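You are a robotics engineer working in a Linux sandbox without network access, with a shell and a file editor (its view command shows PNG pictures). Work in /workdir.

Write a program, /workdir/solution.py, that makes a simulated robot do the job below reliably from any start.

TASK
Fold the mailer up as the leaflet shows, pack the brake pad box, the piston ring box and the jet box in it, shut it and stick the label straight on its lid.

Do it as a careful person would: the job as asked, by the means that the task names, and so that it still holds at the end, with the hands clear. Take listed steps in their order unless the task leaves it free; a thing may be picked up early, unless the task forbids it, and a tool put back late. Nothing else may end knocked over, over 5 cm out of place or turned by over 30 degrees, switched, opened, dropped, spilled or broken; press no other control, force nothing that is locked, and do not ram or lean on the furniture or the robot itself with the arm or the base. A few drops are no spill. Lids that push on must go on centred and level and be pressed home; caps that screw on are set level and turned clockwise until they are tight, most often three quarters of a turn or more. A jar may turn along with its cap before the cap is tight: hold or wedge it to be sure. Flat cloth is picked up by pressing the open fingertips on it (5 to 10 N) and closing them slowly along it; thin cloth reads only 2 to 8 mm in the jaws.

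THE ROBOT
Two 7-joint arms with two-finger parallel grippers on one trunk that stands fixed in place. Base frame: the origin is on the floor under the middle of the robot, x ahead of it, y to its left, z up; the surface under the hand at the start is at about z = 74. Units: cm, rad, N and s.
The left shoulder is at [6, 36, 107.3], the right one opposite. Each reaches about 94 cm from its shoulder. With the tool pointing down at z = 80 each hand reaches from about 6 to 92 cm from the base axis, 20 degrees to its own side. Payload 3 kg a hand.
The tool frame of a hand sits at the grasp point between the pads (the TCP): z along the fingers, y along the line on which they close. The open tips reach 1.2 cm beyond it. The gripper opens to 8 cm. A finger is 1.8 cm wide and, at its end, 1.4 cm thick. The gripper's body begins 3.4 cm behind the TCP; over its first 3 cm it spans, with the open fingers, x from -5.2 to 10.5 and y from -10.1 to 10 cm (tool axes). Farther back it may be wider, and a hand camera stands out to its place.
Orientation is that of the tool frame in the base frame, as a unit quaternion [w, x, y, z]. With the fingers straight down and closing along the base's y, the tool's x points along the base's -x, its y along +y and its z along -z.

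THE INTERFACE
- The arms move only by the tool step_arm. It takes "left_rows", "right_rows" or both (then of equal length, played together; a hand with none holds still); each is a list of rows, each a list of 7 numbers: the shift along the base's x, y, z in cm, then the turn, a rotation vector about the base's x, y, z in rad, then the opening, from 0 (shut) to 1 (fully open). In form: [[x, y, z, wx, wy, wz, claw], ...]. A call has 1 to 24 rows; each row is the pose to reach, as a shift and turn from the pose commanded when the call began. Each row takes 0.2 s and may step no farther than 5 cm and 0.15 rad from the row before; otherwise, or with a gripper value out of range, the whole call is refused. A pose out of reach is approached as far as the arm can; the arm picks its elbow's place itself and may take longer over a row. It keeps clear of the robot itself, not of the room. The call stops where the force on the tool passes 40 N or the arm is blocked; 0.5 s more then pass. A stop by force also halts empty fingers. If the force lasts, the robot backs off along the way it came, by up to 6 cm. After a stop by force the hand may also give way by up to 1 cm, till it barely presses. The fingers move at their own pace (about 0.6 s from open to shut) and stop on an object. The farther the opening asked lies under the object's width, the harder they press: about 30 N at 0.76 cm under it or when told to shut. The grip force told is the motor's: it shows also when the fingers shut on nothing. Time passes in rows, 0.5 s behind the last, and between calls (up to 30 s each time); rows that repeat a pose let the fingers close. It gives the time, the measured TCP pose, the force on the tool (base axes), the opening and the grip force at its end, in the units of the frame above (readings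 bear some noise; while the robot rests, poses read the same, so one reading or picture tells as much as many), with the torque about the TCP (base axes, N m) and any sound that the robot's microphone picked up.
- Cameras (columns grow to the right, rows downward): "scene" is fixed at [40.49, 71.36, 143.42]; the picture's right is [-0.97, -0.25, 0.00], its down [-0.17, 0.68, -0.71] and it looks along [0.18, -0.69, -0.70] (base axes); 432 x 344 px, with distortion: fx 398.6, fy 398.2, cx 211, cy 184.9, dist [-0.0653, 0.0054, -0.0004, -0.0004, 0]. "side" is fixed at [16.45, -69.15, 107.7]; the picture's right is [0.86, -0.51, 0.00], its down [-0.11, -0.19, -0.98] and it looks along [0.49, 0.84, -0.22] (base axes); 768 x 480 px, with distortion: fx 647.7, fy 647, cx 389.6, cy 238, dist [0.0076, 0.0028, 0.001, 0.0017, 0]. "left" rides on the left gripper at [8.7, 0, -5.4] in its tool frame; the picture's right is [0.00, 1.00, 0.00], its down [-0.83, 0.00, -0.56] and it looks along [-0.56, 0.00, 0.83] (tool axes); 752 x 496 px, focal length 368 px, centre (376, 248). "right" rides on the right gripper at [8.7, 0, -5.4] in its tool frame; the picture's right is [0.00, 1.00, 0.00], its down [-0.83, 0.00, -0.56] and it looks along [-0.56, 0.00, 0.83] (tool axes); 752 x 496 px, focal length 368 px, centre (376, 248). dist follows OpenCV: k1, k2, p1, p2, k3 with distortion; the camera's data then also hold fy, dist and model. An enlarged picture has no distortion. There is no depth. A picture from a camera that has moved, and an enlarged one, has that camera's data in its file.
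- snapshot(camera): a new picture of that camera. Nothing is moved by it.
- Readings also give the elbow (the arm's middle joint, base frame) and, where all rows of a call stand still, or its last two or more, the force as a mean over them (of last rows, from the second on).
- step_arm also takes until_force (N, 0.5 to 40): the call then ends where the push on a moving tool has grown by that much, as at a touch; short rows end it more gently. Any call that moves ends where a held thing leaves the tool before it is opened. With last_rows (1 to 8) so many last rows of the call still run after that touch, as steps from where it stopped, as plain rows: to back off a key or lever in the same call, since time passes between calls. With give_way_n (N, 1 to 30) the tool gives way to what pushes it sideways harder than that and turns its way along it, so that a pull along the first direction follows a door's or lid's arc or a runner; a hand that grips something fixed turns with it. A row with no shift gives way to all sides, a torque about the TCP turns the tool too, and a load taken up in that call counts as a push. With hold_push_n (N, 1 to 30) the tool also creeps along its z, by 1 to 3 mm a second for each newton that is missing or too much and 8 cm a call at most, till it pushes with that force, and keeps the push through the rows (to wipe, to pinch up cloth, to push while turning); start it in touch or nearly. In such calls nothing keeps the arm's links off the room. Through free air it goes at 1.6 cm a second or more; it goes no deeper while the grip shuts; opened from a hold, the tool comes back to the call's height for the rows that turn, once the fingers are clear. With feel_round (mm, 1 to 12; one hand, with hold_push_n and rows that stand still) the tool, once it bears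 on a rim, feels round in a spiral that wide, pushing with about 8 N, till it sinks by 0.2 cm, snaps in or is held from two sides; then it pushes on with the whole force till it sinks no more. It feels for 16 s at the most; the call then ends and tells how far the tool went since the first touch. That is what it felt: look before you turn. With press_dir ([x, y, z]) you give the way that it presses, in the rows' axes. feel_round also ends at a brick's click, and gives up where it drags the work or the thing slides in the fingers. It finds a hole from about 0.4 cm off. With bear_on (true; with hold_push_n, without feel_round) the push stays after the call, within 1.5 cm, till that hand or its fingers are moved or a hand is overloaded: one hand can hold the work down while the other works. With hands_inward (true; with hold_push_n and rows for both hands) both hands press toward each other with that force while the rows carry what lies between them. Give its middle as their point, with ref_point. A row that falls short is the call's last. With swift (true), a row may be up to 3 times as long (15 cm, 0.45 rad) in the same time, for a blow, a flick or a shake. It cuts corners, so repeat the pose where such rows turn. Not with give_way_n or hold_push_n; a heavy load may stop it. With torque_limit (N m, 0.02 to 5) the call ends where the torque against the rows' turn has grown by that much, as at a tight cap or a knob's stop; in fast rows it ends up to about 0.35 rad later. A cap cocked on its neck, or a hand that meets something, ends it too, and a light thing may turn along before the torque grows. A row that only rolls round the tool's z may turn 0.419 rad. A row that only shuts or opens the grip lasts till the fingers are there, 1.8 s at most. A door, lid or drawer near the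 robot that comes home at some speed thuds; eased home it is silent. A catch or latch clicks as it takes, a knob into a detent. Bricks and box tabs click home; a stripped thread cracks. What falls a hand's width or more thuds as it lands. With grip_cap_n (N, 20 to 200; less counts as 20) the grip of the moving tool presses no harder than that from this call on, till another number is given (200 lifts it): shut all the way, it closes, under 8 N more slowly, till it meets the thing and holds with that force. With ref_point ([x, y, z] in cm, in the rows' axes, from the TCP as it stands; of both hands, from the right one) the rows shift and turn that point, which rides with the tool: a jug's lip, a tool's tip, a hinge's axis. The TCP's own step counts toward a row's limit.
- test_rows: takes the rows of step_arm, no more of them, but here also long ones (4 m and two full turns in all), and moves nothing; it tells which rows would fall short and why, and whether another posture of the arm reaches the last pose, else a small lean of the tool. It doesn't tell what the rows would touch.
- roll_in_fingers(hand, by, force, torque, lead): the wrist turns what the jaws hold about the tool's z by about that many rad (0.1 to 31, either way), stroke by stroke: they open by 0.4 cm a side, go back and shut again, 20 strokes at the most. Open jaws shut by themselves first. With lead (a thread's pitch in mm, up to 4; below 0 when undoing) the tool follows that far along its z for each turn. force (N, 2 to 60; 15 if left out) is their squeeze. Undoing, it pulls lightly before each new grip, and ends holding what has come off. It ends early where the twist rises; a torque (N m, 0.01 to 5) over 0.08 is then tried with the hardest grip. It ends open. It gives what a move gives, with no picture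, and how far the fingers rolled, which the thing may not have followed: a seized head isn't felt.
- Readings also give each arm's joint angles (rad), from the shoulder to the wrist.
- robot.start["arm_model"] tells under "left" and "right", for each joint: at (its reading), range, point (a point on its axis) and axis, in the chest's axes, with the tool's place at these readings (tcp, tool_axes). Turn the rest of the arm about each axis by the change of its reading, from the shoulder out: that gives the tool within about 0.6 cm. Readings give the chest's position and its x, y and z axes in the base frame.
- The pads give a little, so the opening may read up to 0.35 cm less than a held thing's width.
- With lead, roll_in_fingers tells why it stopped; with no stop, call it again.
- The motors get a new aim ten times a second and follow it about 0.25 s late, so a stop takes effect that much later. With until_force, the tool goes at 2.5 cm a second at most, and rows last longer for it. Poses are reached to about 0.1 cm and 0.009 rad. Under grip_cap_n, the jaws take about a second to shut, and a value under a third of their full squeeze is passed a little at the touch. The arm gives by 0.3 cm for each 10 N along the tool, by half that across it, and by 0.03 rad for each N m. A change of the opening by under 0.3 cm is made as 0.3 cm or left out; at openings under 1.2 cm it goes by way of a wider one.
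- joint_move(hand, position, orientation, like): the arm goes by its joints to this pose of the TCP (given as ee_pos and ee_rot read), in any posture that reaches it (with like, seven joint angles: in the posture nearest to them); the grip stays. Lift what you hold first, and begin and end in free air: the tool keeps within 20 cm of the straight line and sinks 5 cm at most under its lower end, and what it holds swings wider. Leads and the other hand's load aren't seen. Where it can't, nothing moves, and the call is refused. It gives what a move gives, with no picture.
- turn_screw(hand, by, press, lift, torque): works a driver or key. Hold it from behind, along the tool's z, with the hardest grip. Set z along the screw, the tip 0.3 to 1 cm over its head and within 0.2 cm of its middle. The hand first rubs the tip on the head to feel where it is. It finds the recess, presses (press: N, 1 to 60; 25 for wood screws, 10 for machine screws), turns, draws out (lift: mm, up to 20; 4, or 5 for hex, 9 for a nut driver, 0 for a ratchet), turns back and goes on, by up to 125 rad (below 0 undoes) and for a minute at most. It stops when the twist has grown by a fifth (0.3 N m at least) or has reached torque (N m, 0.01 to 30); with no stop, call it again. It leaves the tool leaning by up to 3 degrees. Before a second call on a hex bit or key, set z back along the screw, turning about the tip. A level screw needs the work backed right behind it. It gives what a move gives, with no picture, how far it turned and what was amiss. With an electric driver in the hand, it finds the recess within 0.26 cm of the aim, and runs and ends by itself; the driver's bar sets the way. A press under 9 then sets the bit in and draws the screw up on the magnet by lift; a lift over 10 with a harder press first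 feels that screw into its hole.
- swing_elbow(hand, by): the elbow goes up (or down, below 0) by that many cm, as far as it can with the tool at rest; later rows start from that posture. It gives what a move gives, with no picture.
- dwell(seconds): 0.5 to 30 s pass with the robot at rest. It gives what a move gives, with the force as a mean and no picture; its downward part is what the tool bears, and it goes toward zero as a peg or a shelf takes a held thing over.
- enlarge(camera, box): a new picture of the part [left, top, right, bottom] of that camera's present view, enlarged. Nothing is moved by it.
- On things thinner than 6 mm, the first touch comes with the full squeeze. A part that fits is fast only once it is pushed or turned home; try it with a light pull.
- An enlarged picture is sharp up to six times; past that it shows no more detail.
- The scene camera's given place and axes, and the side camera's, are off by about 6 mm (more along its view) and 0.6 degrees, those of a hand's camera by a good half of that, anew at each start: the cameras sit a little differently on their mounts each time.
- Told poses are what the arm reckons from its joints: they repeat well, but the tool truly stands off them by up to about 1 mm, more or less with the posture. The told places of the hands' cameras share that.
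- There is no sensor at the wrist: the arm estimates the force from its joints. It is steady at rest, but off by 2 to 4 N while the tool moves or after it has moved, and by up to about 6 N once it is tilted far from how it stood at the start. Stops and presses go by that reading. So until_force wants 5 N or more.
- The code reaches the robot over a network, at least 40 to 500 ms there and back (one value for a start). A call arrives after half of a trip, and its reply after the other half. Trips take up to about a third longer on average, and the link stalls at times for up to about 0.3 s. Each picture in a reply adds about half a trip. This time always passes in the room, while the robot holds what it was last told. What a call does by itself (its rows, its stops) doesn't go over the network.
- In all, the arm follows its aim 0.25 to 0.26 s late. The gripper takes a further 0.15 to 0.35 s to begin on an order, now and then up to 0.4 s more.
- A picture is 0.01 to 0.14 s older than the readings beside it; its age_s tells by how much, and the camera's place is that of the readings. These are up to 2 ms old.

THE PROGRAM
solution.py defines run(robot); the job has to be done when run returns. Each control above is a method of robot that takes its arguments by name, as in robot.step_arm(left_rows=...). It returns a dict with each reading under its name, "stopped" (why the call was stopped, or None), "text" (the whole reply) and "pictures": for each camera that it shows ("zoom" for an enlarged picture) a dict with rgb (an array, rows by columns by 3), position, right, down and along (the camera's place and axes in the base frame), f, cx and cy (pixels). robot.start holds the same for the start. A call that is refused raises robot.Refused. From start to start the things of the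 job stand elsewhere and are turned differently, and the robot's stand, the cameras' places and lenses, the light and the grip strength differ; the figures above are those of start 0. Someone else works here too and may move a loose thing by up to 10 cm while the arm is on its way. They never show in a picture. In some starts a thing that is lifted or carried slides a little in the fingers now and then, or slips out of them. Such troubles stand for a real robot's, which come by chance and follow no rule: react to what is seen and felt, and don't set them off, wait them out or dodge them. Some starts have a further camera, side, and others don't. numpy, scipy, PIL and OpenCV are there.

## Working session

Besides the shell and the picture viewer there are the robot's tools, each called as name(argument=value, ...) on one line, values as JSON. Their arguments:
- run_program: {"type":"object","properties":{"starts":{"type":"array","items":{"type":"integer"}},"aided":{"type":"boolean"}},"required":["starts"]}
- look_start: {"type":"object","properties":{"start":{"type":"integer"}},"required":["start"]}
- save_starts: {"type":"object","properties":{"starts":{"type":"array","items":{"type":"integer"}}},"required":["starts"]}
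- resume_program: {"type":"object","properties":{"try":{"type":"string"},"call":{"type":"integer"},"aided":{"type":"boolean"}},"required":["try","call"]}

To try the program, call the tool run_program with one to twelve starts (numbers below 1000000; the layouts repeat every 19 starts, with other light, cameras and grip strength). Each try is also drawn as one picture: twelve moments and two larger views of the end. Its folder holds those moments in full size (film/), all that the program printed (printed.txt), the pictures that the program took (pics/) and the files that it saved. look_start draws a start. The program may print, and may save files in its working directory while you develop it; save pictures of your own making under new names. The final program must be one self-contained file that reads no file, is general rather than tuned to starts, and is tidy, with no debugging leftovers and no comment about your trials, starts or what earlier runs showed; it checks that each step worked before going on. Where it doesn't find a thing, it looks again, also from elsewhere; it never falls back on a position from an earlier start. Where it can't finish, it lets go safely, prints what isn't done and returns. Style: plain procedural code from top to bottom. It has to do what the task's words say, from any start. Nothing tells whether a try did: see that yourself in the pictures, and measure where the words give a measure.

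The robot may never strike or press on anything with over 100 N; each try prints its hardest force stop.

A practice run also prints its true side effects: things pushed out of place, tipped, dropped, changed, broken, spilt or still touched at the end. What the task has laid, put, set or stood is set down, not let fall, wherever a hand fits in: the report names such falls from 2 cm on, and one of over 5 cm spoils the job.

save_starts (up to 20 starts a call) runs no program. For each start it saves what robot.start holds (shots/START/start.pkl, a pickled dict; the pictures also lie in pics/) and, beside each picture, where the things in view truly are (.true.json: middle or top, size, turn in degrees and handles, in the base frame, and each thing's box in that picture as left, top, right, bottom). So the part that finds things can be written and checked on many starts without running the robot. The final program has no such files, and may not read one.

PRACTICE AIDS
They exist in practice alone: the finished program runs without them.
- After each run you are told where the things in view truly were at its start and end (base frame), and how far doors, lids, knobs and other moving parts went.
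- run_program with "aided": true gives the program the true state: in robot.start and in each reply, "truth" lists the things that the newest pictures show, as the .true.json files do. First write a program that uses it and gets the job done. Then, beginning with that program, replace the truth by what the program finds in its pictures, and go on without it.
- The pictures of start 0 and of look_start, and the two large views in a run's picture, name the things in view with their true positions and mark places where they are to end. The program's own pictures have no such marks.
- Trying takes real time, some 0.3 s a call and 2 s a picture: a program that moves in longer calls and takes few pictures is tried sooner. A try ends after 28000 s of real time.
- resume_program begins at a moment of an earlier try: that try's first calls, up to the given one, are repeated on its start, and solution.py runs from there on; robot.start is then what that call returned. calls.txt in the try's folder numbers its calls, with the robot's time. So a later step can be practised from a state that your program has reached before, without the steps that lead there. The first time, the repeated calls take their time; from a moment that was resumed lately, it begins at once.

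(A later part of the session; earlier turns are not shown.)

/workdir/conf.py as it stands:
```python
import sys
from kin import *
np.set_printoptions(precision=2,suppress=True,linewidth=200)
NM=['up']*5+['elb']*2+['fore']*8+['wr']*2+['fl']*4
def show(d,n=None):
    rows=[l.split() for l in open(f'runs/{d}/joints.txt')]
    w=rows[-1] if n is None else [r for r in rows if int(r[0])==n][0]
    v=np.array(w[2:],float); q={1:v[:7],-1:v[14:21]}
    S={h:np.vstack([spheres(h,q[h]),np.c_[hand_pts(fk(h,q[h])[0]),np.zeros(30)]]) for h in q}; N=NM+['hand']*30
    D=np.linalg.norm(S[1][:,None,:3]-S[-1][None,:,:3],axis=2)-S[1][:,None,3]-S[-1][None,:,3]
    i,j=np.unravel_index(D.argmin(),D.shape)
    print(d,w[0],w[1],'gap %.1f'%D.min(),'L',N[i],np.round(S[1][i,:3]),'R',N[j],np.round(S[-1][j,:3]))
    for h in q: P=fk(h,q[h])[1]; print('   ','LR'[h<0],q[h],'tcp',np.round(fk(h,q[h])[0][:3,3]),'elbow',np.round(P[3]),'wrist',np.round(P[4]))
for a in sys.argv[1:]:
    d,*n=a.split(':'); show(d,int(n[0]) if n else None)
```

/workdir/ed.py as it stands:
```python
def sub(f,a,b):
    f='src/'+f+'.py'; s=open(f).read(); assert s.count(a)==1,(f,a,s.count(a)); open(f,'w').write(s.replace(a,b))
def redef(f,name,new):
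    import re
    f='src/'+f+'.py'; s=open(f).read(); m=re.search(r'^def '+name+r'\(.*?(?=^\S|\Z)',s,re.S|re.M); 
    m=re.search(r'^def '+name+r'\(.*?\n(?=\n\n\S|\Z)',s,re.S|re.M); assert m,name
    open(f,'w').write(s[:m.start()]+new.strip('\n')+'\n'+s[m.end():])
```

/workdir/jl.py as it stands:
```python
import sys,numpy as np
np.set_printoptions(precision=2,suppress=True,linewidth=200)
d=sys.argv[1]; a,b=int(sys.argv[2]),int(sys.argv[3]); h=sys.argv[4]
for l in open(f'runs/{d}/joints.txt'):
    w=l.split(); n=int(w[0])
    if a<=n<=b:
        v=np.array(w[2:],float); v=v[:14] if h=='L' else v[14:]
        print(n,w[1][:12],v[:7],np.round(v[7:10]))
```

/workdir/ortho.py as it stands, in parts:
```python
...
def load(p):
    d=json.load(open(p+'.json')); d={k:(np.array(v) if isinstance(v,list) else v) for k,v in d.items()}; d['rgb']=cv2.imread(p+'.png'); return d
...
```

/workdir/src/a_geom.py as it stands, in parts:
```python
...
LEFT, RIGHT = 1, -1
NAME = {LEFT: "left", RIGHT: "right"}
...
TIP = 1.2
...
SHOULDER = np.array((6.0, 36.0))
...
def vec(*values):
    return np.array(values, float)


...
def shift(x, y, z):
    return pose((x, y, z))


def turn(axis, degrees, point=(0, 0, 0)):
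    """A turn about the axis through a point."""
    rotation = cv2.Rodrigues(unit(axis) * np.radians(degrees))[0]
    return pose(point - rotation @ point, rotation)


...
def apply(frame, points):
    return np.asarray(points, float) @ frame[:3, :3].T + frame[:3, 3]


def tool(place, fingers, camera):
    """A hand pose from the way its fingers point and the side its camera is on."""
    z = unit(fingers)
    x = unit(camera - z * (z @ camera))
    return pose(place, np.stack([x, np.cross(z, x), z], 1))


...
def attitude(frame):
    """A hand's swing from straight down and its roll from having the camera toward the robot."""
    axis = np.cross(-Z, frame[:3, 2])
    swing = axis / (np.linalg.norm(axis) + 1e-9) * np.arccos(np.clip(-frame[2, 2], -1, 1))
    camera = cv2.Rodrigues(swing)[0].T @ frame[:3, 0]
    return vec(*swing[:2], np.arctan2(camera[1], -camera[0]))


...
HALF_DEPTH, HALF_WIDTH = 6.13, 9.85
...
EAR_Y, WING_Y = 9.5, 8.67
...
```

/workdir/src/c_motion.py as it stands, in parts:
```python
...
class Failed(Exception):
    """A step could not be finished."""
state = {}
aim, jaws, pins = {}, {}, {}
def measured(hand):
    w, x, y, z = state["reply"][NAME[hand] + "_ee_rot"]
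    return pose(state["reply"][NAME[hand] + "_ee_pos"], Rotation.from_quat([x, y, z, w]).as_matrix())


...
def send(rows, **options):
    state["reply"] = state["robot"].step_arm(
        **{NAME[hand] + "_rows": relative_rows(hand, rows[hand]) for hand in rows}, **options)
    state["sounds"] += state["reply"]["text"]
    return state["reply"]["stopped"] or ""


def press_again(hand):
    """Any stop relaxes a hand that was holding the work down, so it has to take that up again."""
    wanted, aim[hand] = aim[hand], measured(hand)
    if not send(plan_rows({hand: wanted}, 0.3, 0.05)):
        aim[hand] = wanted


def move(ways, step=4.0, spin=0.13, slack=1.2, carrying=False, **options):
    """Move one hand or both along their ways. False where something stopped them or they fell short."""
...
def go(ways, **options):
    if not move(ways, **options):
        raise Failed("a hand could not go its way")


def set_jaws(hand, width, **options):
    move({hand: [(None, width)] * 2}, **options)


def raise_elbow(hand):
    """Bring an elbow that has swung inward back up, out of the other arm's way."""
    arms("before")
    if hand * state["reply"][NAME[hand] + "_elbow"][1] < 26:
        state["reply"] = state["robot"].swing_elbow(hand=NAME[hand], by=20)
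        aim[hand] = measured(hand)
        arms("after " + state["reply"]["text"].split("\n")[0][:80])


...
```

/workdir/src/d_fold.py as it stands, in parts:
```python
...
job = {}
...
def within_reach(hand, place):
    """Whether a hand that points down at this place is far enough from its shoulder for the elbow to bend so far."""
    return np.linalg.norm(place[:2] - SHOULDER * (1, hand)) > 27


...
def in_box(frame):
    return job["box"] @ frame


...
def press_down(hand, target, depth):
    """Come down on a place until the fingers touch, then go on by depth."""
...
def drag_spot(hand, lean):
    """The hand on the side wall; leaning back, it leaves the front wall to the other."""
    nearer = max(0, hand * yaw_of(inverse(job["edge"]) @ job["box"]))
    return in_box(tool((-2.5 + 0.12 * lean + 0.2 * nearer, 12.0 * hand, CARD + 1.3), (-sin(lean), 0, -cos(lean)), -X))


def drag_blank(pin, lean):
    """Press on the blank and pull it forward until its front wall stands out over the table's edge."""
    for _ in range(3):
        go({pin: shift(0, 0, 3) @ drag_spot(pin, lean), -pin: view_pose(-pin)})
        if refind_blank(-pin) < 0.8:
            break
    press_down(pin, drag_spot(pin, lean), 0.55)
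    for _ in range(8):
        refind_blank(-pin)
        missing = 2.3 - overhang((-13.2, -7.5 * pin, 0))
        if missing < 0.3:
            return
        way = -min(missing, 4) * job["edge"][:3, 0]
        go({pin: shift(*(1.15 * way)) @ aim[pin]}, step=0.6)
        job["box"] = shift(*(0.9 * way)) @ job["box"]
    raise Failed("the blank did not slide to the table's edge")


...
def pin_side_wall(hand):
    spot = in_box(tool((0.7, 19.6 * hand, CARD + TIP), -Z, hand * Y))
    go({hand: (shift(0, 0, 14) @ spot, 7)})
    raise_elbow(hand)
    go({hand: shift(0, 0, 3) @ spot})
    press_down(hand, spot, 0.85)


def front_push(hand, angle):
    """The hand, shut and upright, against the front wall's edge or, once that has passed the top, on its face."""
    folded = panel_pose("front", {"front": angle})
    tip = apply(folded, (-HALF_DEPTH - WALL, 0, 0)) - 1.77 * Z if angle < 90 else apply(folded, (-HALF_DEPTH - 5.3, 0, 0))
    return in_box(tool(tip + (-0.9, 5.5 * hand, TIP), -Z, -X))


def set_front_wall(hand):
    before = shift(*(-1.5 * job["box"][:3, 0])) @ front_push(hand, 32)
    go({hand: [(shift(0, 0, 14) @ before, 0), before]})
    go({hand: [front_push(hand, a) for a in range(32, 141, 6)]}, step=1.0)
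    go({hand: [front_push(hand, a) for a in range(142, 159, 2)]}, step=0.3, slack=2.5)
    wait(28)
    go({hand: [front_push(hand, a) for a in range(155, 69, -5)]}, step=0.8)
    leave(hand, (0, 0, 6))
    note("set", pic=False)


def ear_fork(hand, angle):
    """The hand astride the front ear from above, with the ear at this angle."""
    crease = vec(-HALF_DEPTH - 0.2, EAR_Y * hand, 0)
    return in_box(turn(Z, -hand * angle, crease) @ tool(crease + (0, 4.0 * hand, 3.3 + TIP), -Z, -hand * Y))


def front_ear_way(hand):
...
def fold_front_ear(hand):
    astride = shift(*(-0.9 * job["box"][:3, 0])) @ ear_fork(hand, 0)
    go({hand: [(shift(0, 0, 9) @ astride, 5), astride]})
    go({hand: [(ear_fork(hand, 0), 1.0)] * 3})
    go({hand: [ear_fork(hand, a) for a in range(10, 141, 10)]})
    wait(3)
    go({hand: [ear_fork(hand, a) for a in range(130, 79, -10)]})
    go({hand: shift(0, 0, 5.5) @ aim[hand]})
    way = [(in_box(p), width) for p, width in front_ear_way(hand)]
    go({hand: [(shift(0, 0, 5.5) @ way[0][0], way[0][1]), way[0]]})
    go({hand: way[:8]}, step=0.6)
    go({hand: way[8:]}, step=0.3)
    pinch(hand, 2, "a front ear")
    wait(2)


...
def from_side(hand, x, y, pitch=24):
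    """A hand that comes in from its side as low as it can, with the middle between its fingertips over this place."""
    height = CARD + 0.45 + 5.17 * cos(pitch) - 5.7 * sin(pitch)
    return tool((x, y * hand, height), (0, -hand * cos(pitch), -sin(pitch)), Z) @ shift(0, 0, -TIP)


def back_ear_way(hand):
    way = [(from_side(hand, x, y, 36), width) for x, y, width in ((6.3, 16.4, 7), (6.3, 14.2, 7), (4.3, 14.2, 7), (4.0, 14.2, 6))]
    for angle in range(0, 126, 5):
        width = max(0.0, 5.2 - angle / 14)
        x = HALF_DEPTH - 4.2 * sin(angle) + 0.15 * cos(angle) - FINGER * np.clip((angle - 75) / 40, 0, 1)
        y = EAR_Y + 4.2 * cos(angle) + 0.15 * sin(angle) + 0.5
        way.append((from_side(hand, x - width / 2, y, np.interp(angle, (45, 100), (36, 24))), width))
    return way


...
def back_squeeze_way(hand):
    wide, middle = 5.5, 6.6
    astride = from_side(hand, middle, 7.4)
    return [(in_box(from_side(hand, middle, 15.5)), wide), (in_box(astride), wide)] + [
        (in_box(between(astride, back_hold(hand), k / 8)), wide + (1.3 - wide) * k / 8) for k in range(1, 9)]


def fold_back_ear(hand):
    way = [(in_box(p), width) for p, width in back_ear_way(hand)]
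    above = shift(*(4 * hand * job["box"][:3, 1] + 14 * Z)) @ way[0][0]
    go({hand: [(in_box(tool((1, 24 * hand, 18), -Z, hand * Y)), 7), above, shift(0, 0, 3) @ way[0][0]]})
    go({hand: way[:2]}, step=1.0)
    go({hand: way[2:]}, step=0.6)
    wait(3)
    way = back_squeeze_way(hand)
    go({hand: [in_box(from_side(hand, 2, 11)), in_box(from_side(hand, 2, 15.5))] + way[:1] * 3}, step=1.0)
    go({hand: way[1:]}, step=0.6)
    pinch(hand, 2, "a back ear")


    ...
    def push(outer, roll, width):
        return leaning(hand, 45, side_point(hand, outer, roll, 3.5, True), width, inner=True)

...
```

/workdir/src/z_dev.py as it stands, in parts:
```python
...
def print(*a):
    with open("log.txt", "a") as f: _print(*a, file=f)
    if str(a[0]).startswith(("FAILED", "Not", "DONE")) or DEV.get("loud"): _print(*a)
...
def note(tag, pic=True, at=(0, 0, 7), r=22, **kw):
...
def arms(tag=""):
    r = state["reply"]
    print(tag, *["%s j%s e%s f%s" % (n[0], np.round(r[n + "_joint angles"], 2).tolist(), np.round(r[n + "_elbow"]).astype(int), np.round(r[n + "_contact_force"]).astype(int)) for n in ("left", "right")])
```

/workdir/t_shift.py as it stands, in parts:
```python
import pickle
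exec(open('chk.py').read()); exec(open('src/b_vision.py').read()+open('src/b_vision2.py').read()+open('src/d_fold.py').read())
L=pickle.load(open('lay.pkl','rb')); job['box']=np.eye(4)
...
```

```bash
cd /workdir; cat kin.py | head -70; python3 - <<'E'
import pickle,numpy as np
s=pickle.load(open('shots/0/start.pkl','rb'))
for h in ('left','right'):
    m=s['arm_model'][h]
    print(h, m if not isinstance(m,dict) else {k:(v if k!='joints' else None) for k,v in m.items()})
    for j in m['joints']: print('  ',j)
E
python3 jl.py runs/060_start10 74 84 L; python3 jl.py runs/060_start3 72 100 L
```

```text
# offline kinematics (dev only)
import pickle, numpy as np, cv2
from scipy.spatial.transform import Rotation
_S=pickle.load(open('shots/0/start.pkl','rb'))
ARM={}
for h,n in ((1,'left'),(-1,'right')):
    m=_S['arm_model'][n]; T=np.eye(4); T[:3,:3]=np.array(m['tool_axes']).T; T[:3,3]=np.array(m['tcp'])+(0,0,107.3)
    u,_,vt=np.linalg.svd(T[:3,:3]); T[:3,:3]=u@vt
    ax=np.array(m['axis']); ax/=np.linalg.norm(ax,axis=1,keepdims=True)
    ARM[h]=dict(at=np.array(m['at']),rng=np.array(m['range']),p=np.array(m['point'])+(0,0,107.3),ax=ax,T=T)
def fk(h,q):
    A=ARM[h]; R=np.eye(3); t=np.zeros(3); P=[]; W=[]
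    for i in range(7):
        P.append(R@A['p'][i]+t); W.append(R@A['ax'][i])
        r=cv2.Rodrigues(A['ax'][i]*(q[i]-A['at'][i]))[0]; t=t+R@(A['p'][i]-r@A['p'][i]); R=R@r
    T=np.eye(4); T[:3,:3]=R@A['T'][:3,:3]; T[:3,3]=R@A['T'][:3,3]+t
    return T,np.array(P),np.array(W)
def ik(h,q,G,its=6,pull=0.25):
    A=ARM[h]; lo,hi=A['rng'].T; q=q.copy()
    for k in range(its+25):
        T,P,W=fk(h,q); e=np.r_[(G[:3,3]-T[:3,3])/20,cv2.Rodrigues(G[:3,:3]@T[:3,:3].T)[0][:,0]]
        if k>=its and np.abs(e).max()<2e-3: break
        J=np.vstack([np.cross(W,T[:3,3]-P).T/20,W.T])
        g=-0.3*np.array([0,0,q[2],0,0.3*q[4],0,0])+(np.clip(0.35-(q-lo),0,1)**2-np.clip(0.35-(hi-q),0,1)**2)*12
        free=np.ones(7)
        for _ in range(3):
            Jf=J*free; Ji=Jf.T@np.linalg.inv(Jf@Jf.T+2e-4*np.eye(6)); d=Ji@e
            if k<its: d=d+np.clip(pull*(np.diag(free)-Ji@Jf)@g,-.05,.05)
            d*=min(1,0.25/(np.abs(d).max()+1e-9))
            bad=((q+d<lo)&(q<lo+1e-6))|((q+d>hi)&(q>hi-1e-6))
            if not (bad&(free>0)).any(): break
            free[bad]=0
        q=np.clip(q+d,lo,hi)
    return q,np.abs(e).max()*20
def seg(a,b,n): return a+(b-a)*np.linspace(0,1,n)[:,None]
def spheres(h,q):
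    T,P,W=fk(h,q); tcp,(x,y,z)=T[:3,3],T[:3,:3].T; p7=tcp-21.1*z
    parts=[(seg(P[1],P[2],5),7),(seg(P[2],P[3],2),7),(seg(P[3],P[4],8),7),(seg(P[4],p7,2),6.5),(seg(p7-4*z,tcp-11*z,4),5.5)]
    return np.vstack([np.c_[p,np.full(len(p),r)] for p,r in parts])
def hand_pts(T):
    pts=[(x,y,z) for x in(-3,3) for y in (-10.1,-5,0,5,10.1) for z in(-3.4,-10)]+[(x,y,z) for x in (7,10.5) for y in(-2.2,2.2) for z in(-3.6,-7.4)]+[(-5.2,0,-4.5),(0,0,1.2)]
    return np.array(pts)@T[:3,:3].T+T[:3,3]
def arm_gap(qs):
    S={h:spheres(h,qs[h]) for h in qs}; H={h:np.c_[hand_pts(fk(h,qs[h])[0]),np.zeros(30)] for h in qs}
    def gap(a,b): return (np.linalg.norm(a[:,None,:3]-b[None,:,:3],axis=2)-a[:,None,3]-b[None,:,3]).min()
    return min(gap(S[1],S[-1]),gap(S[1],H[-1]),gap(H[1],S[-1]))
def platform_gap(h,q):
    T=fk(h,q)[0]; p=hand_pts(T); s=spheres(h,q)[7:]
    d=lambda p: np.hypot((p[:,0]-15).clip(0),(p[:,2]-74).clip(0))+np.maximum(p[:,0]-15,p[:,2]-74).clip(None,0)
    return min(d(p).min(),(d(s)-s[:,3]).min())
def table_gap(h,q,edge):
    s=spheres(h,q)[7:]; s=s[s[:,0]>edge-5]
    return (s[:,2]-74-s[:,3]).min() if len(s) else 99
left {'at': [0.01501, -0.28519, 0.00576, 2.36544, 0.00192, 1.06168, 0.02112], 'range': [[-2.86234, 2.86234], [-1.72788, 1.72788], [-2.86234, 2.86234], [0.10472, 3.03687], [-2.86234, 2.86234], [-0.57596, 3.12414], [-3.64774, 2.07694]], 'point': [[6.0, 36.0, 0.0], [6.0, 36.0, 0.0], [-2.89, 36.13, 30.32], [5.02, 35.97, 32.64], [42.56, 35.21, 21.12], [42.56, 35.21, 21.12], [51.36, 35.03, 10.42]], 'axis': [[0.0, 0.0, -1.0], [0.0151, 0.9999, 0.0], [0.2814, -0.0042, -0.9596], [0.0207, 0.9998, 0.0016], [-0.8729, 0.0173, 0.4876], [0.0197, 0.9998, 0.0], [0.0003, 0.0, 1.0]], 'slides': [False, False, False, False, False, False, False], 'tcp': [51.36, 35.03, 0.42], 'tool_axes':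 [[-1.0, -0.0013, 0.0003], [-0.0013, 1.0, 0.0], [-0.0003, 0.0, -1.0]]}Traceback (most recent call last):
  File "<stdin>", line 6, in <module>
KeyError: 'joints'
Traceback (most recent call last):
  File "/workdir/jl.py", line 4, in <module>
    for l in open(f'runs/{d}/joints.txt'):
             ~~~~^^^^^^^^^^^^^^^^^^^^^^^^
FileNotFoundError: [Errno 2] No such file or directory: 'runs/runs/060_start10/joints.txt'
Traceback (most recent call last):
  File "/workdir/jl.py", line 4, in <module>
    for l in open(f'runs/{d}/joints.txt'):
             ~~~~^^^^^^^^^^^^^^^^^^^^^^^^
FileNotFoundError: [Errno 2] No such file or directory: 'runs/runs/060_start3/joints.txt'
```

```bash
cd /workdir && python3 jl.py 060_start10 74 84 L; python3 jl.py 060_start3 72 100 L; python3 jl.py 060_start16 96 147 R
```

```text
76 go [-1.49 -0.26  2.71  2.84  0.9   0.14  0.31] [24.  9. 78.]
77 go [-1.53 -0.35  2.44  2.65  0.75  0.33  0.18] [35.  9. 79.]
78 go [-1.57 -0.39  2.48  2.62  0.81  0.32  0.13] [36.  9. 79.]
80 go [-1.25 -0.21  2.29  2.81  0.65  0.26  0.39] [29.  9. 81.]
81 go [-1.22  0.25  1.97  2.84 -0.54  0.48  1.23] [29.  9. 87.]
83 go [-2.23  0.25  2.86  2.97 -0.12  0.42  2.07] [31. 16. 87.]
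73 go [-1.11 -0.54  2.32  2.54  1.07  0.45  0.25] [28.  1. 78.]
74 go [-1.34 -0.65  2.26  2.34  0.97  0.59  0.14] [40.  1. 79.]
75 go [-1.38 -0.68  2.28  2.31  0.99  0.59  0.12] [40.  1. 79.]
77 go [-1.14 -0.53  2.2   2.49  0.93  0.53  0.26] [33.  1. 81.]
78 go [-0.87 -0.4   1.87  2.54  0.7   0.61  0.42] [33.  1. 87.]
80 go [-1.09 -0.71  2.07  2.56  1.29  0.64  1.43] [36.  9. 78.]
81 go [-1.12 -0.72  2.07  2.54  1.29  0.65  1.42] [37.  9. 79.]
82 go [-1.36 -0.67  2.24  2.38  1.06  0.58 -0.15] [41.  4. 79.]
83 go [-1.42 -0.6   2.34  2.37  0.95  0.52 -0.73] [39.  2. 79.]
85 go [-1.33 -0.69  2.2   2.4   1.12  0.61  0.13] [41.  5. 78.]
86 go [-1.17 -0.57  2.    2.45  0.94  0.66  0.25] [41.  5. 84.]
87 go [-1.54 -0.39  2.46  2.63  0.88  0.31 -1.46] [35.  9. 78.]
88 go [-1.54 -0.48  2.45  2.49  0.85  0.4  -1.41] [38.  5. 78.]
89 go [-1.51 -0.5   2.47  2.45  0.81  0.42 -1.31] [37.  2. 79.]
90 set_jaws [-1.51 -0.5   2.47  2.45  0.82  0.41 -1.31] [37.  2. 79.]
93 go [-1.56 -0.46  2.46  2.51  0.85  0.38 -1.43] [38.  6. 79.]
94 go [-1.58 -0.43  2.46  2.55  0.87  0.36 -1.48] [38.  8. 79.]
95 go [-1.1  -0.1   1.86  2.64  0.22  0.48 -1.01] [38.  8. 88.]
97 go [-0.84 -0.06  1.37  2.61  0.11  0.55 -1.14] [44. 15. 90.]
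98 go [-0.29  0.44  0.66  2.53 -0.82  0.37 -0.47] [44. 15. 79.]
99 go [-0.22  0.5   0.58  2.5  -0.9   0.34 -0.4 ] [44. 15. 76.]
100 press_down [-0.19  0.52  0.53  2.49 -0.94  0.33 -0.36] [44. 15. 76.]
96 go [ 0.43  0.29  0.    2.94 -0.01 -0.09 -1.11] [ 34. -23.  76.]
97 go [ 0.43  0.29 -0.    2.94 -0.01 -0.09 -1.11] [ 34. -23.  76.]
98 go [ 0.43  0.29 -0.    2.94 -0.01 -0.09 -1.11] [ 34. -23.  76.]
99 go [ 0.43  0.29  0.    2.94 -0.01 -0.09 -1.11] [ 34. -23.  76.]
100 go [ 0.43  0.29 -0.    2.94 -0.01 -0.09 -1.11] [ 34. -23.  76.]
101 set_jaws [ 0.43  0.29 -0.    2.94 -0.01 -0.08 -1.11] [ 34. -23.  76.]
102 move [ 0.43  0.29  0.    2.94 -0.01 -0.09 -1.11] [ 34. -23.  76.]
103 set_jaws [ 0.43  0.29  0.    2.94 -0.01 -0.09 -1.11] [ 34. -23.  76.]
106 go [ 0.43  0.29  0.    2.94 -0.01 -0.09 -1.11] [ 34. -23.  76.]
107 go [ 0.43  0.29  0.    2.94 -0.01 -0.09 -1.11] [ 34. -23.  76.]
108 go [ 0.43  0.29  0.    2.94 -0.01 -0.09 -1.11] [ 34. -23.  76.]
110 go [ 0.43  0.29  0.    2.94 -0.01 -0.09 -1.11] [ 34. -23.  76.]
111 go [ 0.43  0.29  0.    2.94 -0.01 -0.09 -1.11] [ 34. -23.  76.]
112 go [ 0.43  0.29  0.    2.94 -0.01 -0.09 -1.11] [ 34. -23.  76.]
113 press_down [ 0.43  0.29 -0.    2.94 -0.01 -0.09 -1.11] [ 34. -23.  76.]
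114 move [ 0.43  0.29  0.    2.94 -0.02 -0.09 -1.11] [ 34. -23.  76.]
115 go [ 0.43  0.29  0.    2.94 -0.02 -0.09 -1.11] [ 34. -23.  76.]
116 go [ 0.4  -0.35  0.04  3.02  0.03  0.47 -1.15] [ 34. -23.  89.]
117 go [-0.08 -0.62  1.07  3.03  0.95  0.68  1.03] [ 28. -18.  88.]
118 go [-0.85 -0.44  2.03  2.9   1.49  0.39  1.31] [ 26. -17.  79.]
119 go [-0.87 -0.46  2.02  2.89  1.48  0.41  1.3 ] [ 27. -17.  79.]
120 go [-1.09 -0.47  2.15  2.74  1.26  0.41 -0.3 ] [ 31. -12.  78.]
121 go [-1.14 -0.42  2.24  2.73  1.17  0.36 -0.87] [ 30. -10.  78.]
123 go [-1.06 -0.48  2.11  2.76  1.31  0.43 -0.01] [ 31. -14.  79.]
124 go [-0.6  -0.4   1.57  2.85  0.98  0.49  0.23] [ 31. -14.  84.]
125 go [-1.22 -0.23  2.35  2.94  1.31  0.17 -1.73] [ 25. -17.  78.]
126 go [-1.21 -0.32  2.3   2.83  1.19  0.25 -1.63] [ 28. -13.  79.]
127 go [-1.18 -0.35  2.29  2.79  1.16  0.29 -1.56] [ 28. -11.  79.]
128 move [-1.18 -0.35  2.29  2.79  1.16  0.28 -1.56] [ 28. -11.  79.]
129 go [-1.14 -0.35  2.3   2.79  1.16  0.28 -1.52] [ 27. -10.  78.]
130 set_jaws [-1.14 -0.35  2.3   2.79  1.16  0.28 -1.52] [ 27. -10.  78.]
131 move [-1.14 -0.35  2.3   2.79  1.16  0.28 -1.51] [ 27. -10.  78.]
132 set_jaws [-1.14 -0.35  2.3   2.79  1.16  0.28 -1.51] [ 27. -10.  78.]
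135 go [-1.14 -0.35  2.29  2.79  1.15  0.28 -1.51] [ 27. -10.  79.]
136 go [-1.13 -0.35  2.3   2.78  1.15  0.28 -1.5 ] [ 27. -10.  79.]
137 go [-1.13 -0.35  2.3   2.78  1.15  0.29 -1.5 ] [ 27. -10.  79.]
138 go [-1.13 -0.35  2.3   2.78  1.15  0.29 -1.5 ] [ 27. -10.  79.]
139 go [-1.13 -0.35  2.3   2.78  1.15  0.29 -1.5 ] [ 27. -10.  79.]
140 press_down [-1.13 -0.35  2.3   2.78  1.15  0.29 -1.5 ] [ 27. -10.  79.]
141 go [-1.13 -0.35  2.3   2.78  1.15  0.29 -1.5 ] [ 27. -10.  79.]
142 go [-1.19 -0.32  2.29  2.84  1.22  0.25 -1.65] [ 28. -13.  79.]
143 go [-1.21 -0.29  2.29  2.87  1.26  0.23 -1.73] [ 28. -15.  79.]
144 go [-0.1  -0.54  1.11  2.98  0.91  0.63 -1.43] [ 28. -16.  88.]
146 go [-0.57 -0.42  0.75  2.89  1.21  0.94 -0.43] [ 37. -25.  91.]
147 go [-0.62  0.41  0.71  2.68  1.45  0.69  0.22] [ 39. -20.  79.]
```

```bash
cd /workdir && python3 jl.py 060_start3 136 149 L;  python3 jl.py 060_start3 144 149 R; python3 conf.py 060_start3:147; sed -n '145,150p' runs/060_start3/calls.txt | cut -c1-300; python3 jl.py 060_start16 160 178 L; python3 jl.py 060_start16 160 178 R | tail -8; python3 conf.py 060_start16:174;  python3 conf.py 060_start16:127
```

```text
136 go [-0.19  0.52  0.53  2.48 -0.94  0.32 -0.38] [44. 15. 75.]
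137 go [-0.19  0.52  0.53  2.48 -0.94  0.32 -0.38] [44. 15. 75.]
138 go [-0.19  0.52  0.53  2.48 -0.94  0.32 -0.38] [44. 15. 75.]
139 go [-0.19  0.52  0.53  2.48 -0.94  0.32 -0.38] [44. 15. 75.]
140 go [-0.19  0.52  0.53  2.48 -0.94  0.32 -0.38] [44. 15. 76.]
141 press_down [-0.19  0.52  0.53  2.49 -0.94  0.32 -0.38] [44. 15. 76.]
142 move [-0.19  0.52  0.53  2.49 -0.94  0.32 -0.38] [44. 15. 76.]
143 go [-0.19  0.53  0.53  2.48 -0.94  0.32 -0.38] [44. 15. 76.]
144 go [-0.74  0.03  1.24  2.62 -0.06  0.51 -1.01] [44. 15. 89.]
145 go [-0.68  0.04  0.97  2.56  1.1   0.68 -0.03] [48. 17. 91.]
146 go [-0.54  0.67  0.82  2.37  1.3   0.49  0.46] [49. 12. 79.]
147 go [-0.53  0.74  0.81  2.34  1.3   0.44  0.42] [49. 12. 77.]
148 move [-0.53  0.74  0.81  2.34  1.29  0.45  0.42] [49. 12. 77.]
144 go [-0.39  0.46  0.48  2.6  -1.02  0.25 -0.52] [ 44. -24.  76.]
145 go [-0.39  0.46  0.48  2.6  -1.02  0.25 -0.52] [ 44. -24.  76.]
146 go [-0.39  0.46  0.49  2.6  -1.02  0.25 -0.52] [ 44. -24.  76.]
147 go [-0.39  0.46  0.49  2.6  -1.02  0.25 -0.52] [ 44. -24.  76.]
148 move [-0.39  0.46  0.48  2.6  -1.02  0.25 -0.52] [ 44. -24.  76.]
060_start3 147 go gap 28.2 L hand [47.  9. 88.] R fl [ 44. -24.  87.]
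    L [-0.53  0.74  0.81  2.34  1.3   0.44  0.42] tcp [49. 12. 77.] elbow [ 31.  44. 127.] wrist [46. 24. 96.]
    R [-0.39  0.46  0.49  2.6  -1.02  0.25 -0.52] tcp [ 44. -24.  76.] elbow [ 26. -40. 132.] wrist [ 39. -32.  96.]
145 331.6 s step_arm
146 334.5 s step_arm
147 335.8 s step_arm
148 337.0 s step_arm
149 337.2 s enlarge
160 go [-0.04  0.38  0.38  2.73 -1.2   0.15 -0.06] [34. 17. 76.]
161 go [-0.04  0.38  0.38  2.73 -1.2   0.15 -0.06] [34. 17. 76.]
162 go [-0.04  0.38  0.38  2.73 -1.2   0.15 -0.06] [34. 17. 76.]
163 change_pin [-0.04  0.38  0.38  2.73 -1.2   0.15 -0.06] [34. 17. 76.]
164 go [-0.04  0.38  0.38  2.73 -1.2   0.15 -0.06] [34. 17. 76.]
165 go [-0.04  0.38  0.38  2.73 -1.2   0.15 -0.06] [34. 17. 76.]
166 press_down [-0.04  0.38  0.38  2.73 -1.2   0.15 -0.06] [34. 17. 76.]
167 move [-0.04  0.38  0.38  2.73 -1.2   0.15 -0.06] [34. 17. 76.]
168 go [-0.04  0.38  0.38  2.73 -1.2   0.15 -0.06] [34. 17. 76.]
169 go [-0.28 -0.4   1.05  2.88  0.66  0.59 -1.43] [34. 17. 89.]
170 go [-0.41 -0.33  0.75  2.85  1.35  0.86 -0.17] [38. 19. 91.]
171 go [-0.42  0.43  0.7   2.63  1.64  0.64  0.19] [39. 14. 79.]
172 go [-0.35  0.57  0.67  2.55  1.72  0.58  0.09] [39. 12. 76.]
173 go [-0.36  0.57  0.7   2.63  1.87  0.67 -0.05] [35. 10. 77.]
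174 go [-0.37  0.59  0.71  2.64  1.89  0.72 -0.08] [35.  9. 77.]
175 move [-0.37  0.59  0.71  2.64  1.88  0.72 -0.08] [35.  9. 77.]
176 go [-0.33  0.64  0.73  2.6   1.92  0.75 -0.11] [34.  6. 78.]
178 go [-0.45  0.59  0.6   2.57  1.59  0.83  0.07] [40. 14. 78.]
170 go [ 0.3   0.32 -0.09  2.84 -1.04 -0.04 -0.32] [ 34. -23.  75.]
171 go [ 0.3   0.32 -0.09  2.84 -1.04 -0.04 -0.32] [ 34. -23.  75.]
172 go [ 0.3   0.32 -0.09  2.84 -1.04 -0.04 -0.32] [ 34. -23.  75.]
173 go [ 0.3   0.32 -0.1   2.84 -1.03 -0.03 -0.31] [ 34. -23.  76.]
174 go [ 0.3   0.31 -0.09  2.85 -1.02 -0.03 -0.3 ] [ 34. -23.  76.]
175 move [ 0.3   0.32 -0.09  2.84 -1.03 -0.03 -0.31] [ 34. -23.  76.]
176 go [ 0.29  0.32 -0.09  2.84 -1.03 -0.03 -0.31] [ 34. -23.  76.]
178 go [ 0.29  0.32 -0.09  2.84 -1.03 -0.03 -0.31] [ 34. -23.  76.]
060_start16 174 go gap 24.8 L hand [33.  8. 88.] R fl [ 34. -23.  87.]
    L [-0.37  0.59  0.71  2.64  1.89  0.72 -0.08] tcp [35.  9. 77.] elbow [ 29.  39. 130.] wrist [35. 24. 95.]
    R [ 0.3   0.31 -0.09  2.85 -1.02 -0.03 -0.3 ] tcp [ 34. -23.  76.] elbow [ 23. -31. 135.] wrist [ 31. -31.  96.]
060_start16 127 go gap 15.1 L wr [34. 16. 97.] R wr [ 28. -11. 100.]
    L [ 0.09  0.37  0.29  2.73 -1.07  0.12 -0.15] tcp [34. 16. 76.] elbow [ 25.  32. 134.] wrist [33. 25. 96.]
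    R [-1.18 -0.35  2.29  2.79  1.16  0.29 -1.56] tcp [ 28. -11.  79.] elbow [  6. -19. 135.] wrist [ 19. -11.  99.]
```

View /workdir/runs/060_start3/film.png

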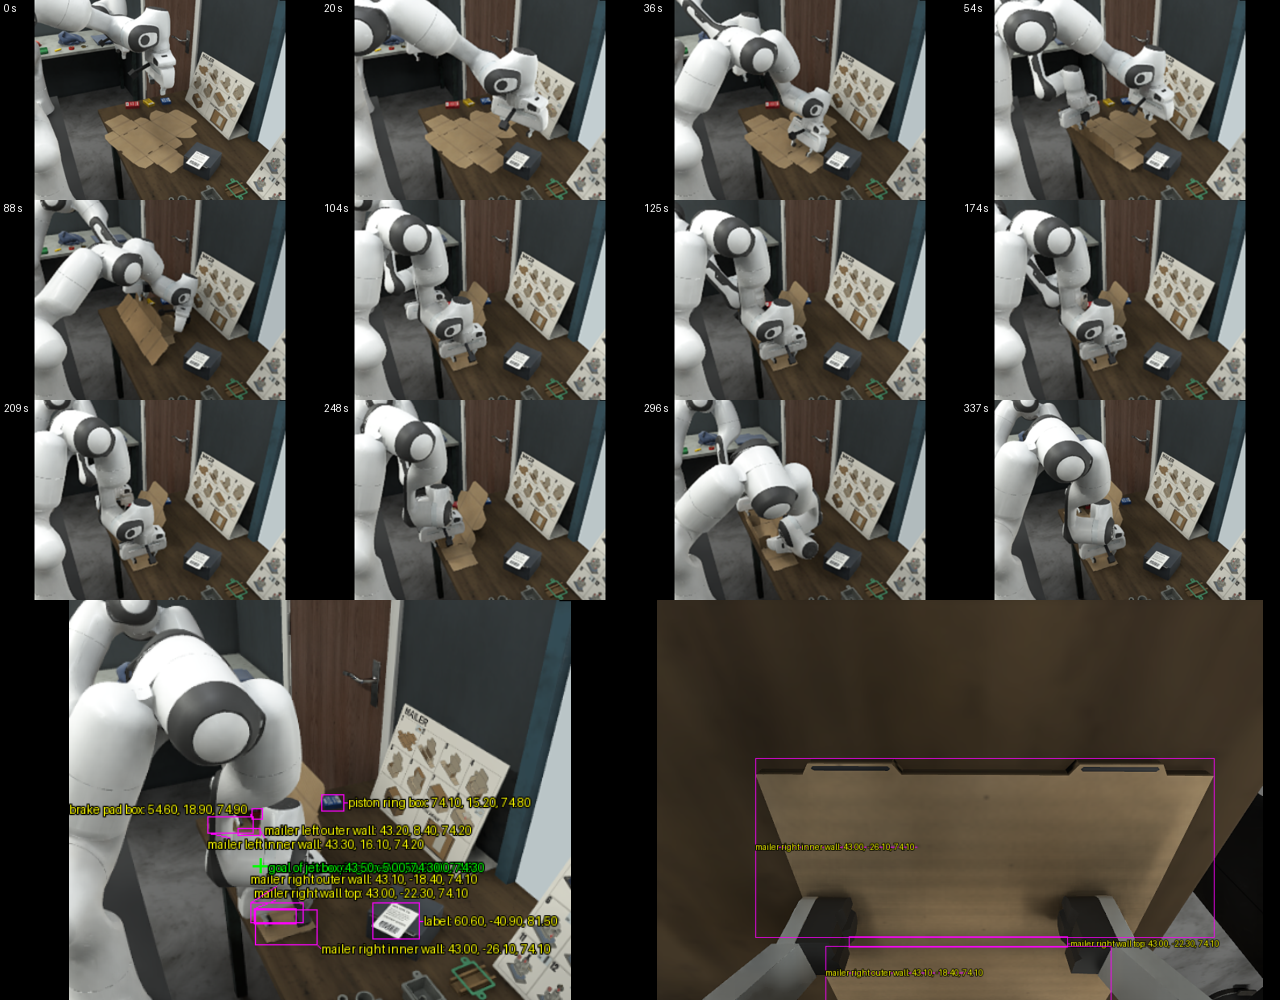

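```bash
cd /workdir && cat t_room.py | head -60 && python3 - <<'E'
from ed import *
redef('src/c_motion.py','press_again','''def bear_down(hand):
    """Keep a hand pushing on the work while the other one moves."""
    send({hand: [(aim[hand], jaws[hand])] * 6}, hold_push_n=pins[hand], bear_on=True)
''')
sub('src/c_motion.py','''            press_again(hand)
''','''            aim[hand] = measured(hand)
            bear_down(hand)
''')
sub('src/c_motion.py','''def set_jaws(''','''def travel(hand, target, width):
    """Bring a hand to a pose in free air; where a joint runs into its end, go on by the joints, elbow up."""
    if move({hand: (target, width)}):
        return
    if state["reply"]["stopped"]:
        raise Failed("a hand met something on its way")
    x, y = target[:2, 3] - SHOULDER * (1, hand)
    heading = -hand * np.arctan2(y, x)
    turned = Rotation.from_matrix(target[:3, :3]).as_quat()
    state["reply"] = state["robot"].joint_move(
        hand=NAME[hand], position=target[:3, 3].tolist(), orientation=np.roll(turned, 1).tolist(),
        like=[heading, 0, 0, 2.6, 0, 0.5, heading - hand * attitude(target)[2]])
    aim[hand] = measured(hand)
    arms("by joints")
    go({hand: (target, width)})


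def set_jaws(''')
redef('src/d_fold.py','press_down','''def press_down(hand, target, push):
    """Come down on a place until the fingers touch, and stay there with this push."""
    go({hand: shift(0, 0, 0.9) @ target})
    aim[hand] = measured(hand)
    if move({hand: shift(0, 0, -0.6) @ target}, step=0.15, until_force=5):
        raise Failed("the fingers touched nothing")
    pins[hand] = push
    bear_down(hand)
''')
E
grep -n "press_down\|pins" src/*.py
```

```text
import sys; sys.argv=['x','[]']
exec(open('dry.py').read().split("if __name__")[0])
for s in range(19):
    setup(s); job['label']=W['label']; e=job['edge'][0,3]; ym=job['box'][1,3]
    b0=job['box']; fe0=np.vstack([apply(shift(0,0,-z),feeder_in(np.eye(4))) for z in (0,2,4,6)]); c0=clearance(drag_spot(RIGHT,0),8,fe0); drag_to_edge(); c1=clearance(drag_spot(RIGHT,28),8,fe0); h=job['first']; p0=job['box']; a,b=folding_places(p0[:3,3]); p=flipping_place()
    fe=np.vstack([apply(shift(0,0,-z),apply(p,feeder_in(p))) for z in (0,2,4,6)])
    c=min(clearance(shift(0,0,u)@p@flap_pin(-h),0,fe) for u in (0,3,6))
    x,y,_=feeder_in(p).T
    print(s,'LR'[h<0],'drag %.1f %.1f'%(c0,c1),'pin %.1f'%c,end=' | ')
src/c_motion.py:10:aim, jaws, pins = {}, {}, {}
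src/c_motion.py:91:        resting = [hand for hand in pins if stopped and hand not in part]
src/d_fold.py:86:    pins.pop(hand, None)
src/d_fold.py:91:def press_down(hand, target, depth):
src/d_fold.py:98:    pins[hand] = depth
src/d_fold.py:156:    press_down(pin, drag_spot(pin, lean), 0.55)
src/d_fold.py:230:    press_down(pin, spot, 0.55)
src/d_fold.py:254:    press_down(hand, spot, 0.85)
src/g_label.py:44:    press_down(LEFT, spot, 0.35)
src/g_label.py:60:            press_down(LEFT, spot, 0.35)
src/z_dev.py:62:        job.update(ck["job"]); mount.update(ck["mount"]); aim.update(ck["aim"]); jaws.update(ck["jaws"]); pins.update(ck.get("pins", {}))
src/z_dev.py:80:    pickle.dump(dict(n=DEV["n"], cams=DEV["cams"], job={k: v for k, v in job.items() if k != "survey"}, mount=mount, aim=aim, jaws=jaws, pins=pins), open("ck_%s.pkl" % name, "wb"))Traceback (most recent call last):
  File "<stdin>", line 2, in <module>
  File "/workdir/ed.py", line 5, in redef
    f='src/'+f+'.py'; s=open(f).read(); m=re.search(r'^def '+name+r'\(.*?(?=^\S|\Z)',s,re.S|re.M);
                        ~~~~^^^
FileNotFoundError: [Errno 2] No such file or directory: 'src/src/c_motion.py.py'
```

```bash
cd /workdir && cat ed.py && python3 - <<'E'
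from ed import *
redef('c_motion','press_again','''def pushing(hand):
    """The options of a move in which a hand keeps pushing down, and goes on with that afterwards."""
    return {"hold_push_n": pins[hand], "press_dir": [0, 0, -1], "bear_on": True}


def bear_down(hand):
    send({hand: [(aim[hand], jaws[hand])] * 6}, **pushing(hand))
''')
sub('c_motion','''            press_again(hand)
''','''            aim[hand] = measured(hand)
            bear_down(hand)
''')
sub('c_motion','''def set_jaws(''','''def travel(hand, target, width):
    """Bring a hand to a pose in free air; where a joint runs into its end, go on by the joints, elbow up."""
    if move({hand: (target, width)}):
        return
    if state["reply"]["stopped"]:
        raise Failed("a hand met something on its way")
    x, y = target[:2, 3] - SHOULDER * (1, hand)
    heading = -hand * np.arctan2(y, x)
    turned = Rotation.from_matrix(target[:3, :3]).as_quat()
    state["reply"] = state["robot"].joint_move(
        hand=NAME[hand], position=target[:3, 3].tolist(), orientation=np.roll(turned, 1).tolist(),
        like=[heading, 0, 0, 2.6, 0, 0.5, heading - hand * attitude(target)[2]])
    aim[hand] = measured(hand)
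    arms("by joints")
    go({hand: (target, width)})


def set_jaws(''')
redef('d_fold','press_down','''def press_down(hand, target, push):
    """Come down on a place until the fingers touch, and stay there with this push."""
    go({hand: shift(0, 0, 0.9) @ target})
    aim[hand] = measured(hand)
    if move({hand: shift(0, 0, -0.6) @ target}, step=0.15, until_force=5):
        raise Failed("the fingers touched nothing")
    pins[hand] = push
    bear_down(hand)
''')
sub('d_fold','drag_spot(pin, lean), 0.55)','drag_spot(pin, lean), 14)')
sub('d_fold','@ aim[pin]}, step=0.6)','@ aim[pin]}, step=0.6, **pushing(pin))')
sub('d_fold','press_down(pin, spot, 0.55)','press_down(pin, spot, 12)')
sub('d_fold','press_down(hand, spot, 0.85)','press_down(hand, spot, 22)')
sub('g_label','''    press_down(LEFT, spot, 0.35)
    note("label pinned"''','''    press_down(LEFT, spot, 10)
    note("label pinned"''')
sub('g_label','press_down(LEFT, spot, 0.35)','press_down(LEFT, spot, 10)')
redef('d_fold','ear_fork','''def ear_fork(hand, angle):
    """The hand astride the front ear from above, with the ear at this angle; the wrist can't follow it below 30 degrees."""
    crease = vec(-HALF_DEPTH - 0.2, EAR_Y * hand, 0)
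    fork = tool(crease + (0, 4.0 * hand, 3.3 + TIP), -Z, -hand * Y) @ turn(Z, hand * max(0, 30 - angle))
    return in_box(turn(Z, -hand * angle, crease) @ fork)
''')
sub('d_fold','''    go({hand: [(shift(0, 0, 9) @ astride, 5), astride]})
    go({hand: [(ear_fork(hand, 0), 1.0)] * 3})
''','''    travel(hand, shift(0, 0, 9) @ astride, 7)
    go({hand: astride})
    go({hand: [(ear_fork(hand, 0), 1.3)] * 3 + [(ear_fork(hand, 10), 1.0)]})
''')
sub('d_fold','''    return in_box(tool(tip + (-0.9, 5.5 * hand, TIP), -Z, -X))
''','''    aside = next((y for y in (5.5, 2.5, 0) if within_reach(hand, apply(job["box"], (-14.6, y * hand, 0)))), -3)
    return in_box(tool(tip + (-0.9, aside * hand, TIP), -Z, -X))
''')
sub('d_fold','''    go({hand: [(shift(0, 0, 14) @ before, 0), before]})
''','''    travel(hand, shift(0, 0, 14) @ before, 0)
    go({hand: before})
''')
sub('d_fold','''    go({hand: (shift(0, 0, 14) @ spot, 7)})
''','''    travel(hand, shift(0, 0, 14) @ spot, 7)
''')
sub('d_fold','''    way = [(from_side(hand, x, y, 36), width) for x, y, width in ((6.3, 16.4, 7), (6.3, 14.2, 7), (4.3, 14.2, 7), (4.0, 14.2, 6))]
''','''    entry = ((6.3, 16.4, 1.6, 7), (6.3, 14.2, 1.6, 7), (4.6, 14.2, 1.6, 7), (4.3, 14.2, 0, 7), (4.0, 14.2, 0, 6))
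    way = [(shift(0, 0, up) @ from_side(hand, x, y, 36), width) for x, y, up, width in entry]
''')
sub('d_fold','''    return [(in_box(from_side(hand, middle, 15.5)), wide), (in_box(astride), wide)] + [
''','''    entry = [shift(0, 0, 1.6) @ from_side(hand, middle, y, 36) for y in (15.5, 11.5)] + [astride]
    return [(in_box(frame), wide) for frame in entry] + [
''')
sub('d_fold','''in_box(from_side(hand, 2, 15.5))] + way[:1] * 3}''','''in_box(shift(0, 0, 1.6) @ from_side(hand, 2, 15.5, 36))] + way[:1] * 3}''')
E
python3 - <<'E'
import numpy as np,cv2
exec(open('/workdir/src/a_geom.py').read())
for h in (1,-1):
    print(h,[round(-h*attitude(tool(Z,-Z,c))[2],2) for c in (-X,h*Y,-h*Y)])
    f=tool(Z,-Z,-h*Y)@turn(Z,h*30); print(f[:3,0])
E
python3 build.py ".." "{'cam':'scene','boxes':True}"
```

```text
def sub(f,a,b):
    f='src/'+f+'.py'; s=open(f).read(); assert s.count(a)==1,(f,a,s.count(a)); open(f,'w').write(s.replace(a,b))
def redef(f,name,new):
    import re
    f='src/'+f+'.py'; s=open(f).read(); m=re.search(r'^def '+name+r'\(.*?(?=^\S|\Z)',s,re.S|re.M); 
    m=re.search(r'^def '+name+r'\(.*?\n(?=\n\n\S|\Z)',s,re.S|re.M); assert m,name
    open(f,'w').write(s[:m.start()]+new.strip('\n')+'\n'+s[m.end():])
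1 [np.float64(-0.0), np.float64(-1.57), np.float64(1.57)]
[-0.5       -0.8660254  0.       ]
-1 [np.float64(0.0), np.float64(-1.57), np.float64(1.57)]
[-0.5        0.8660254  0.       ]
```

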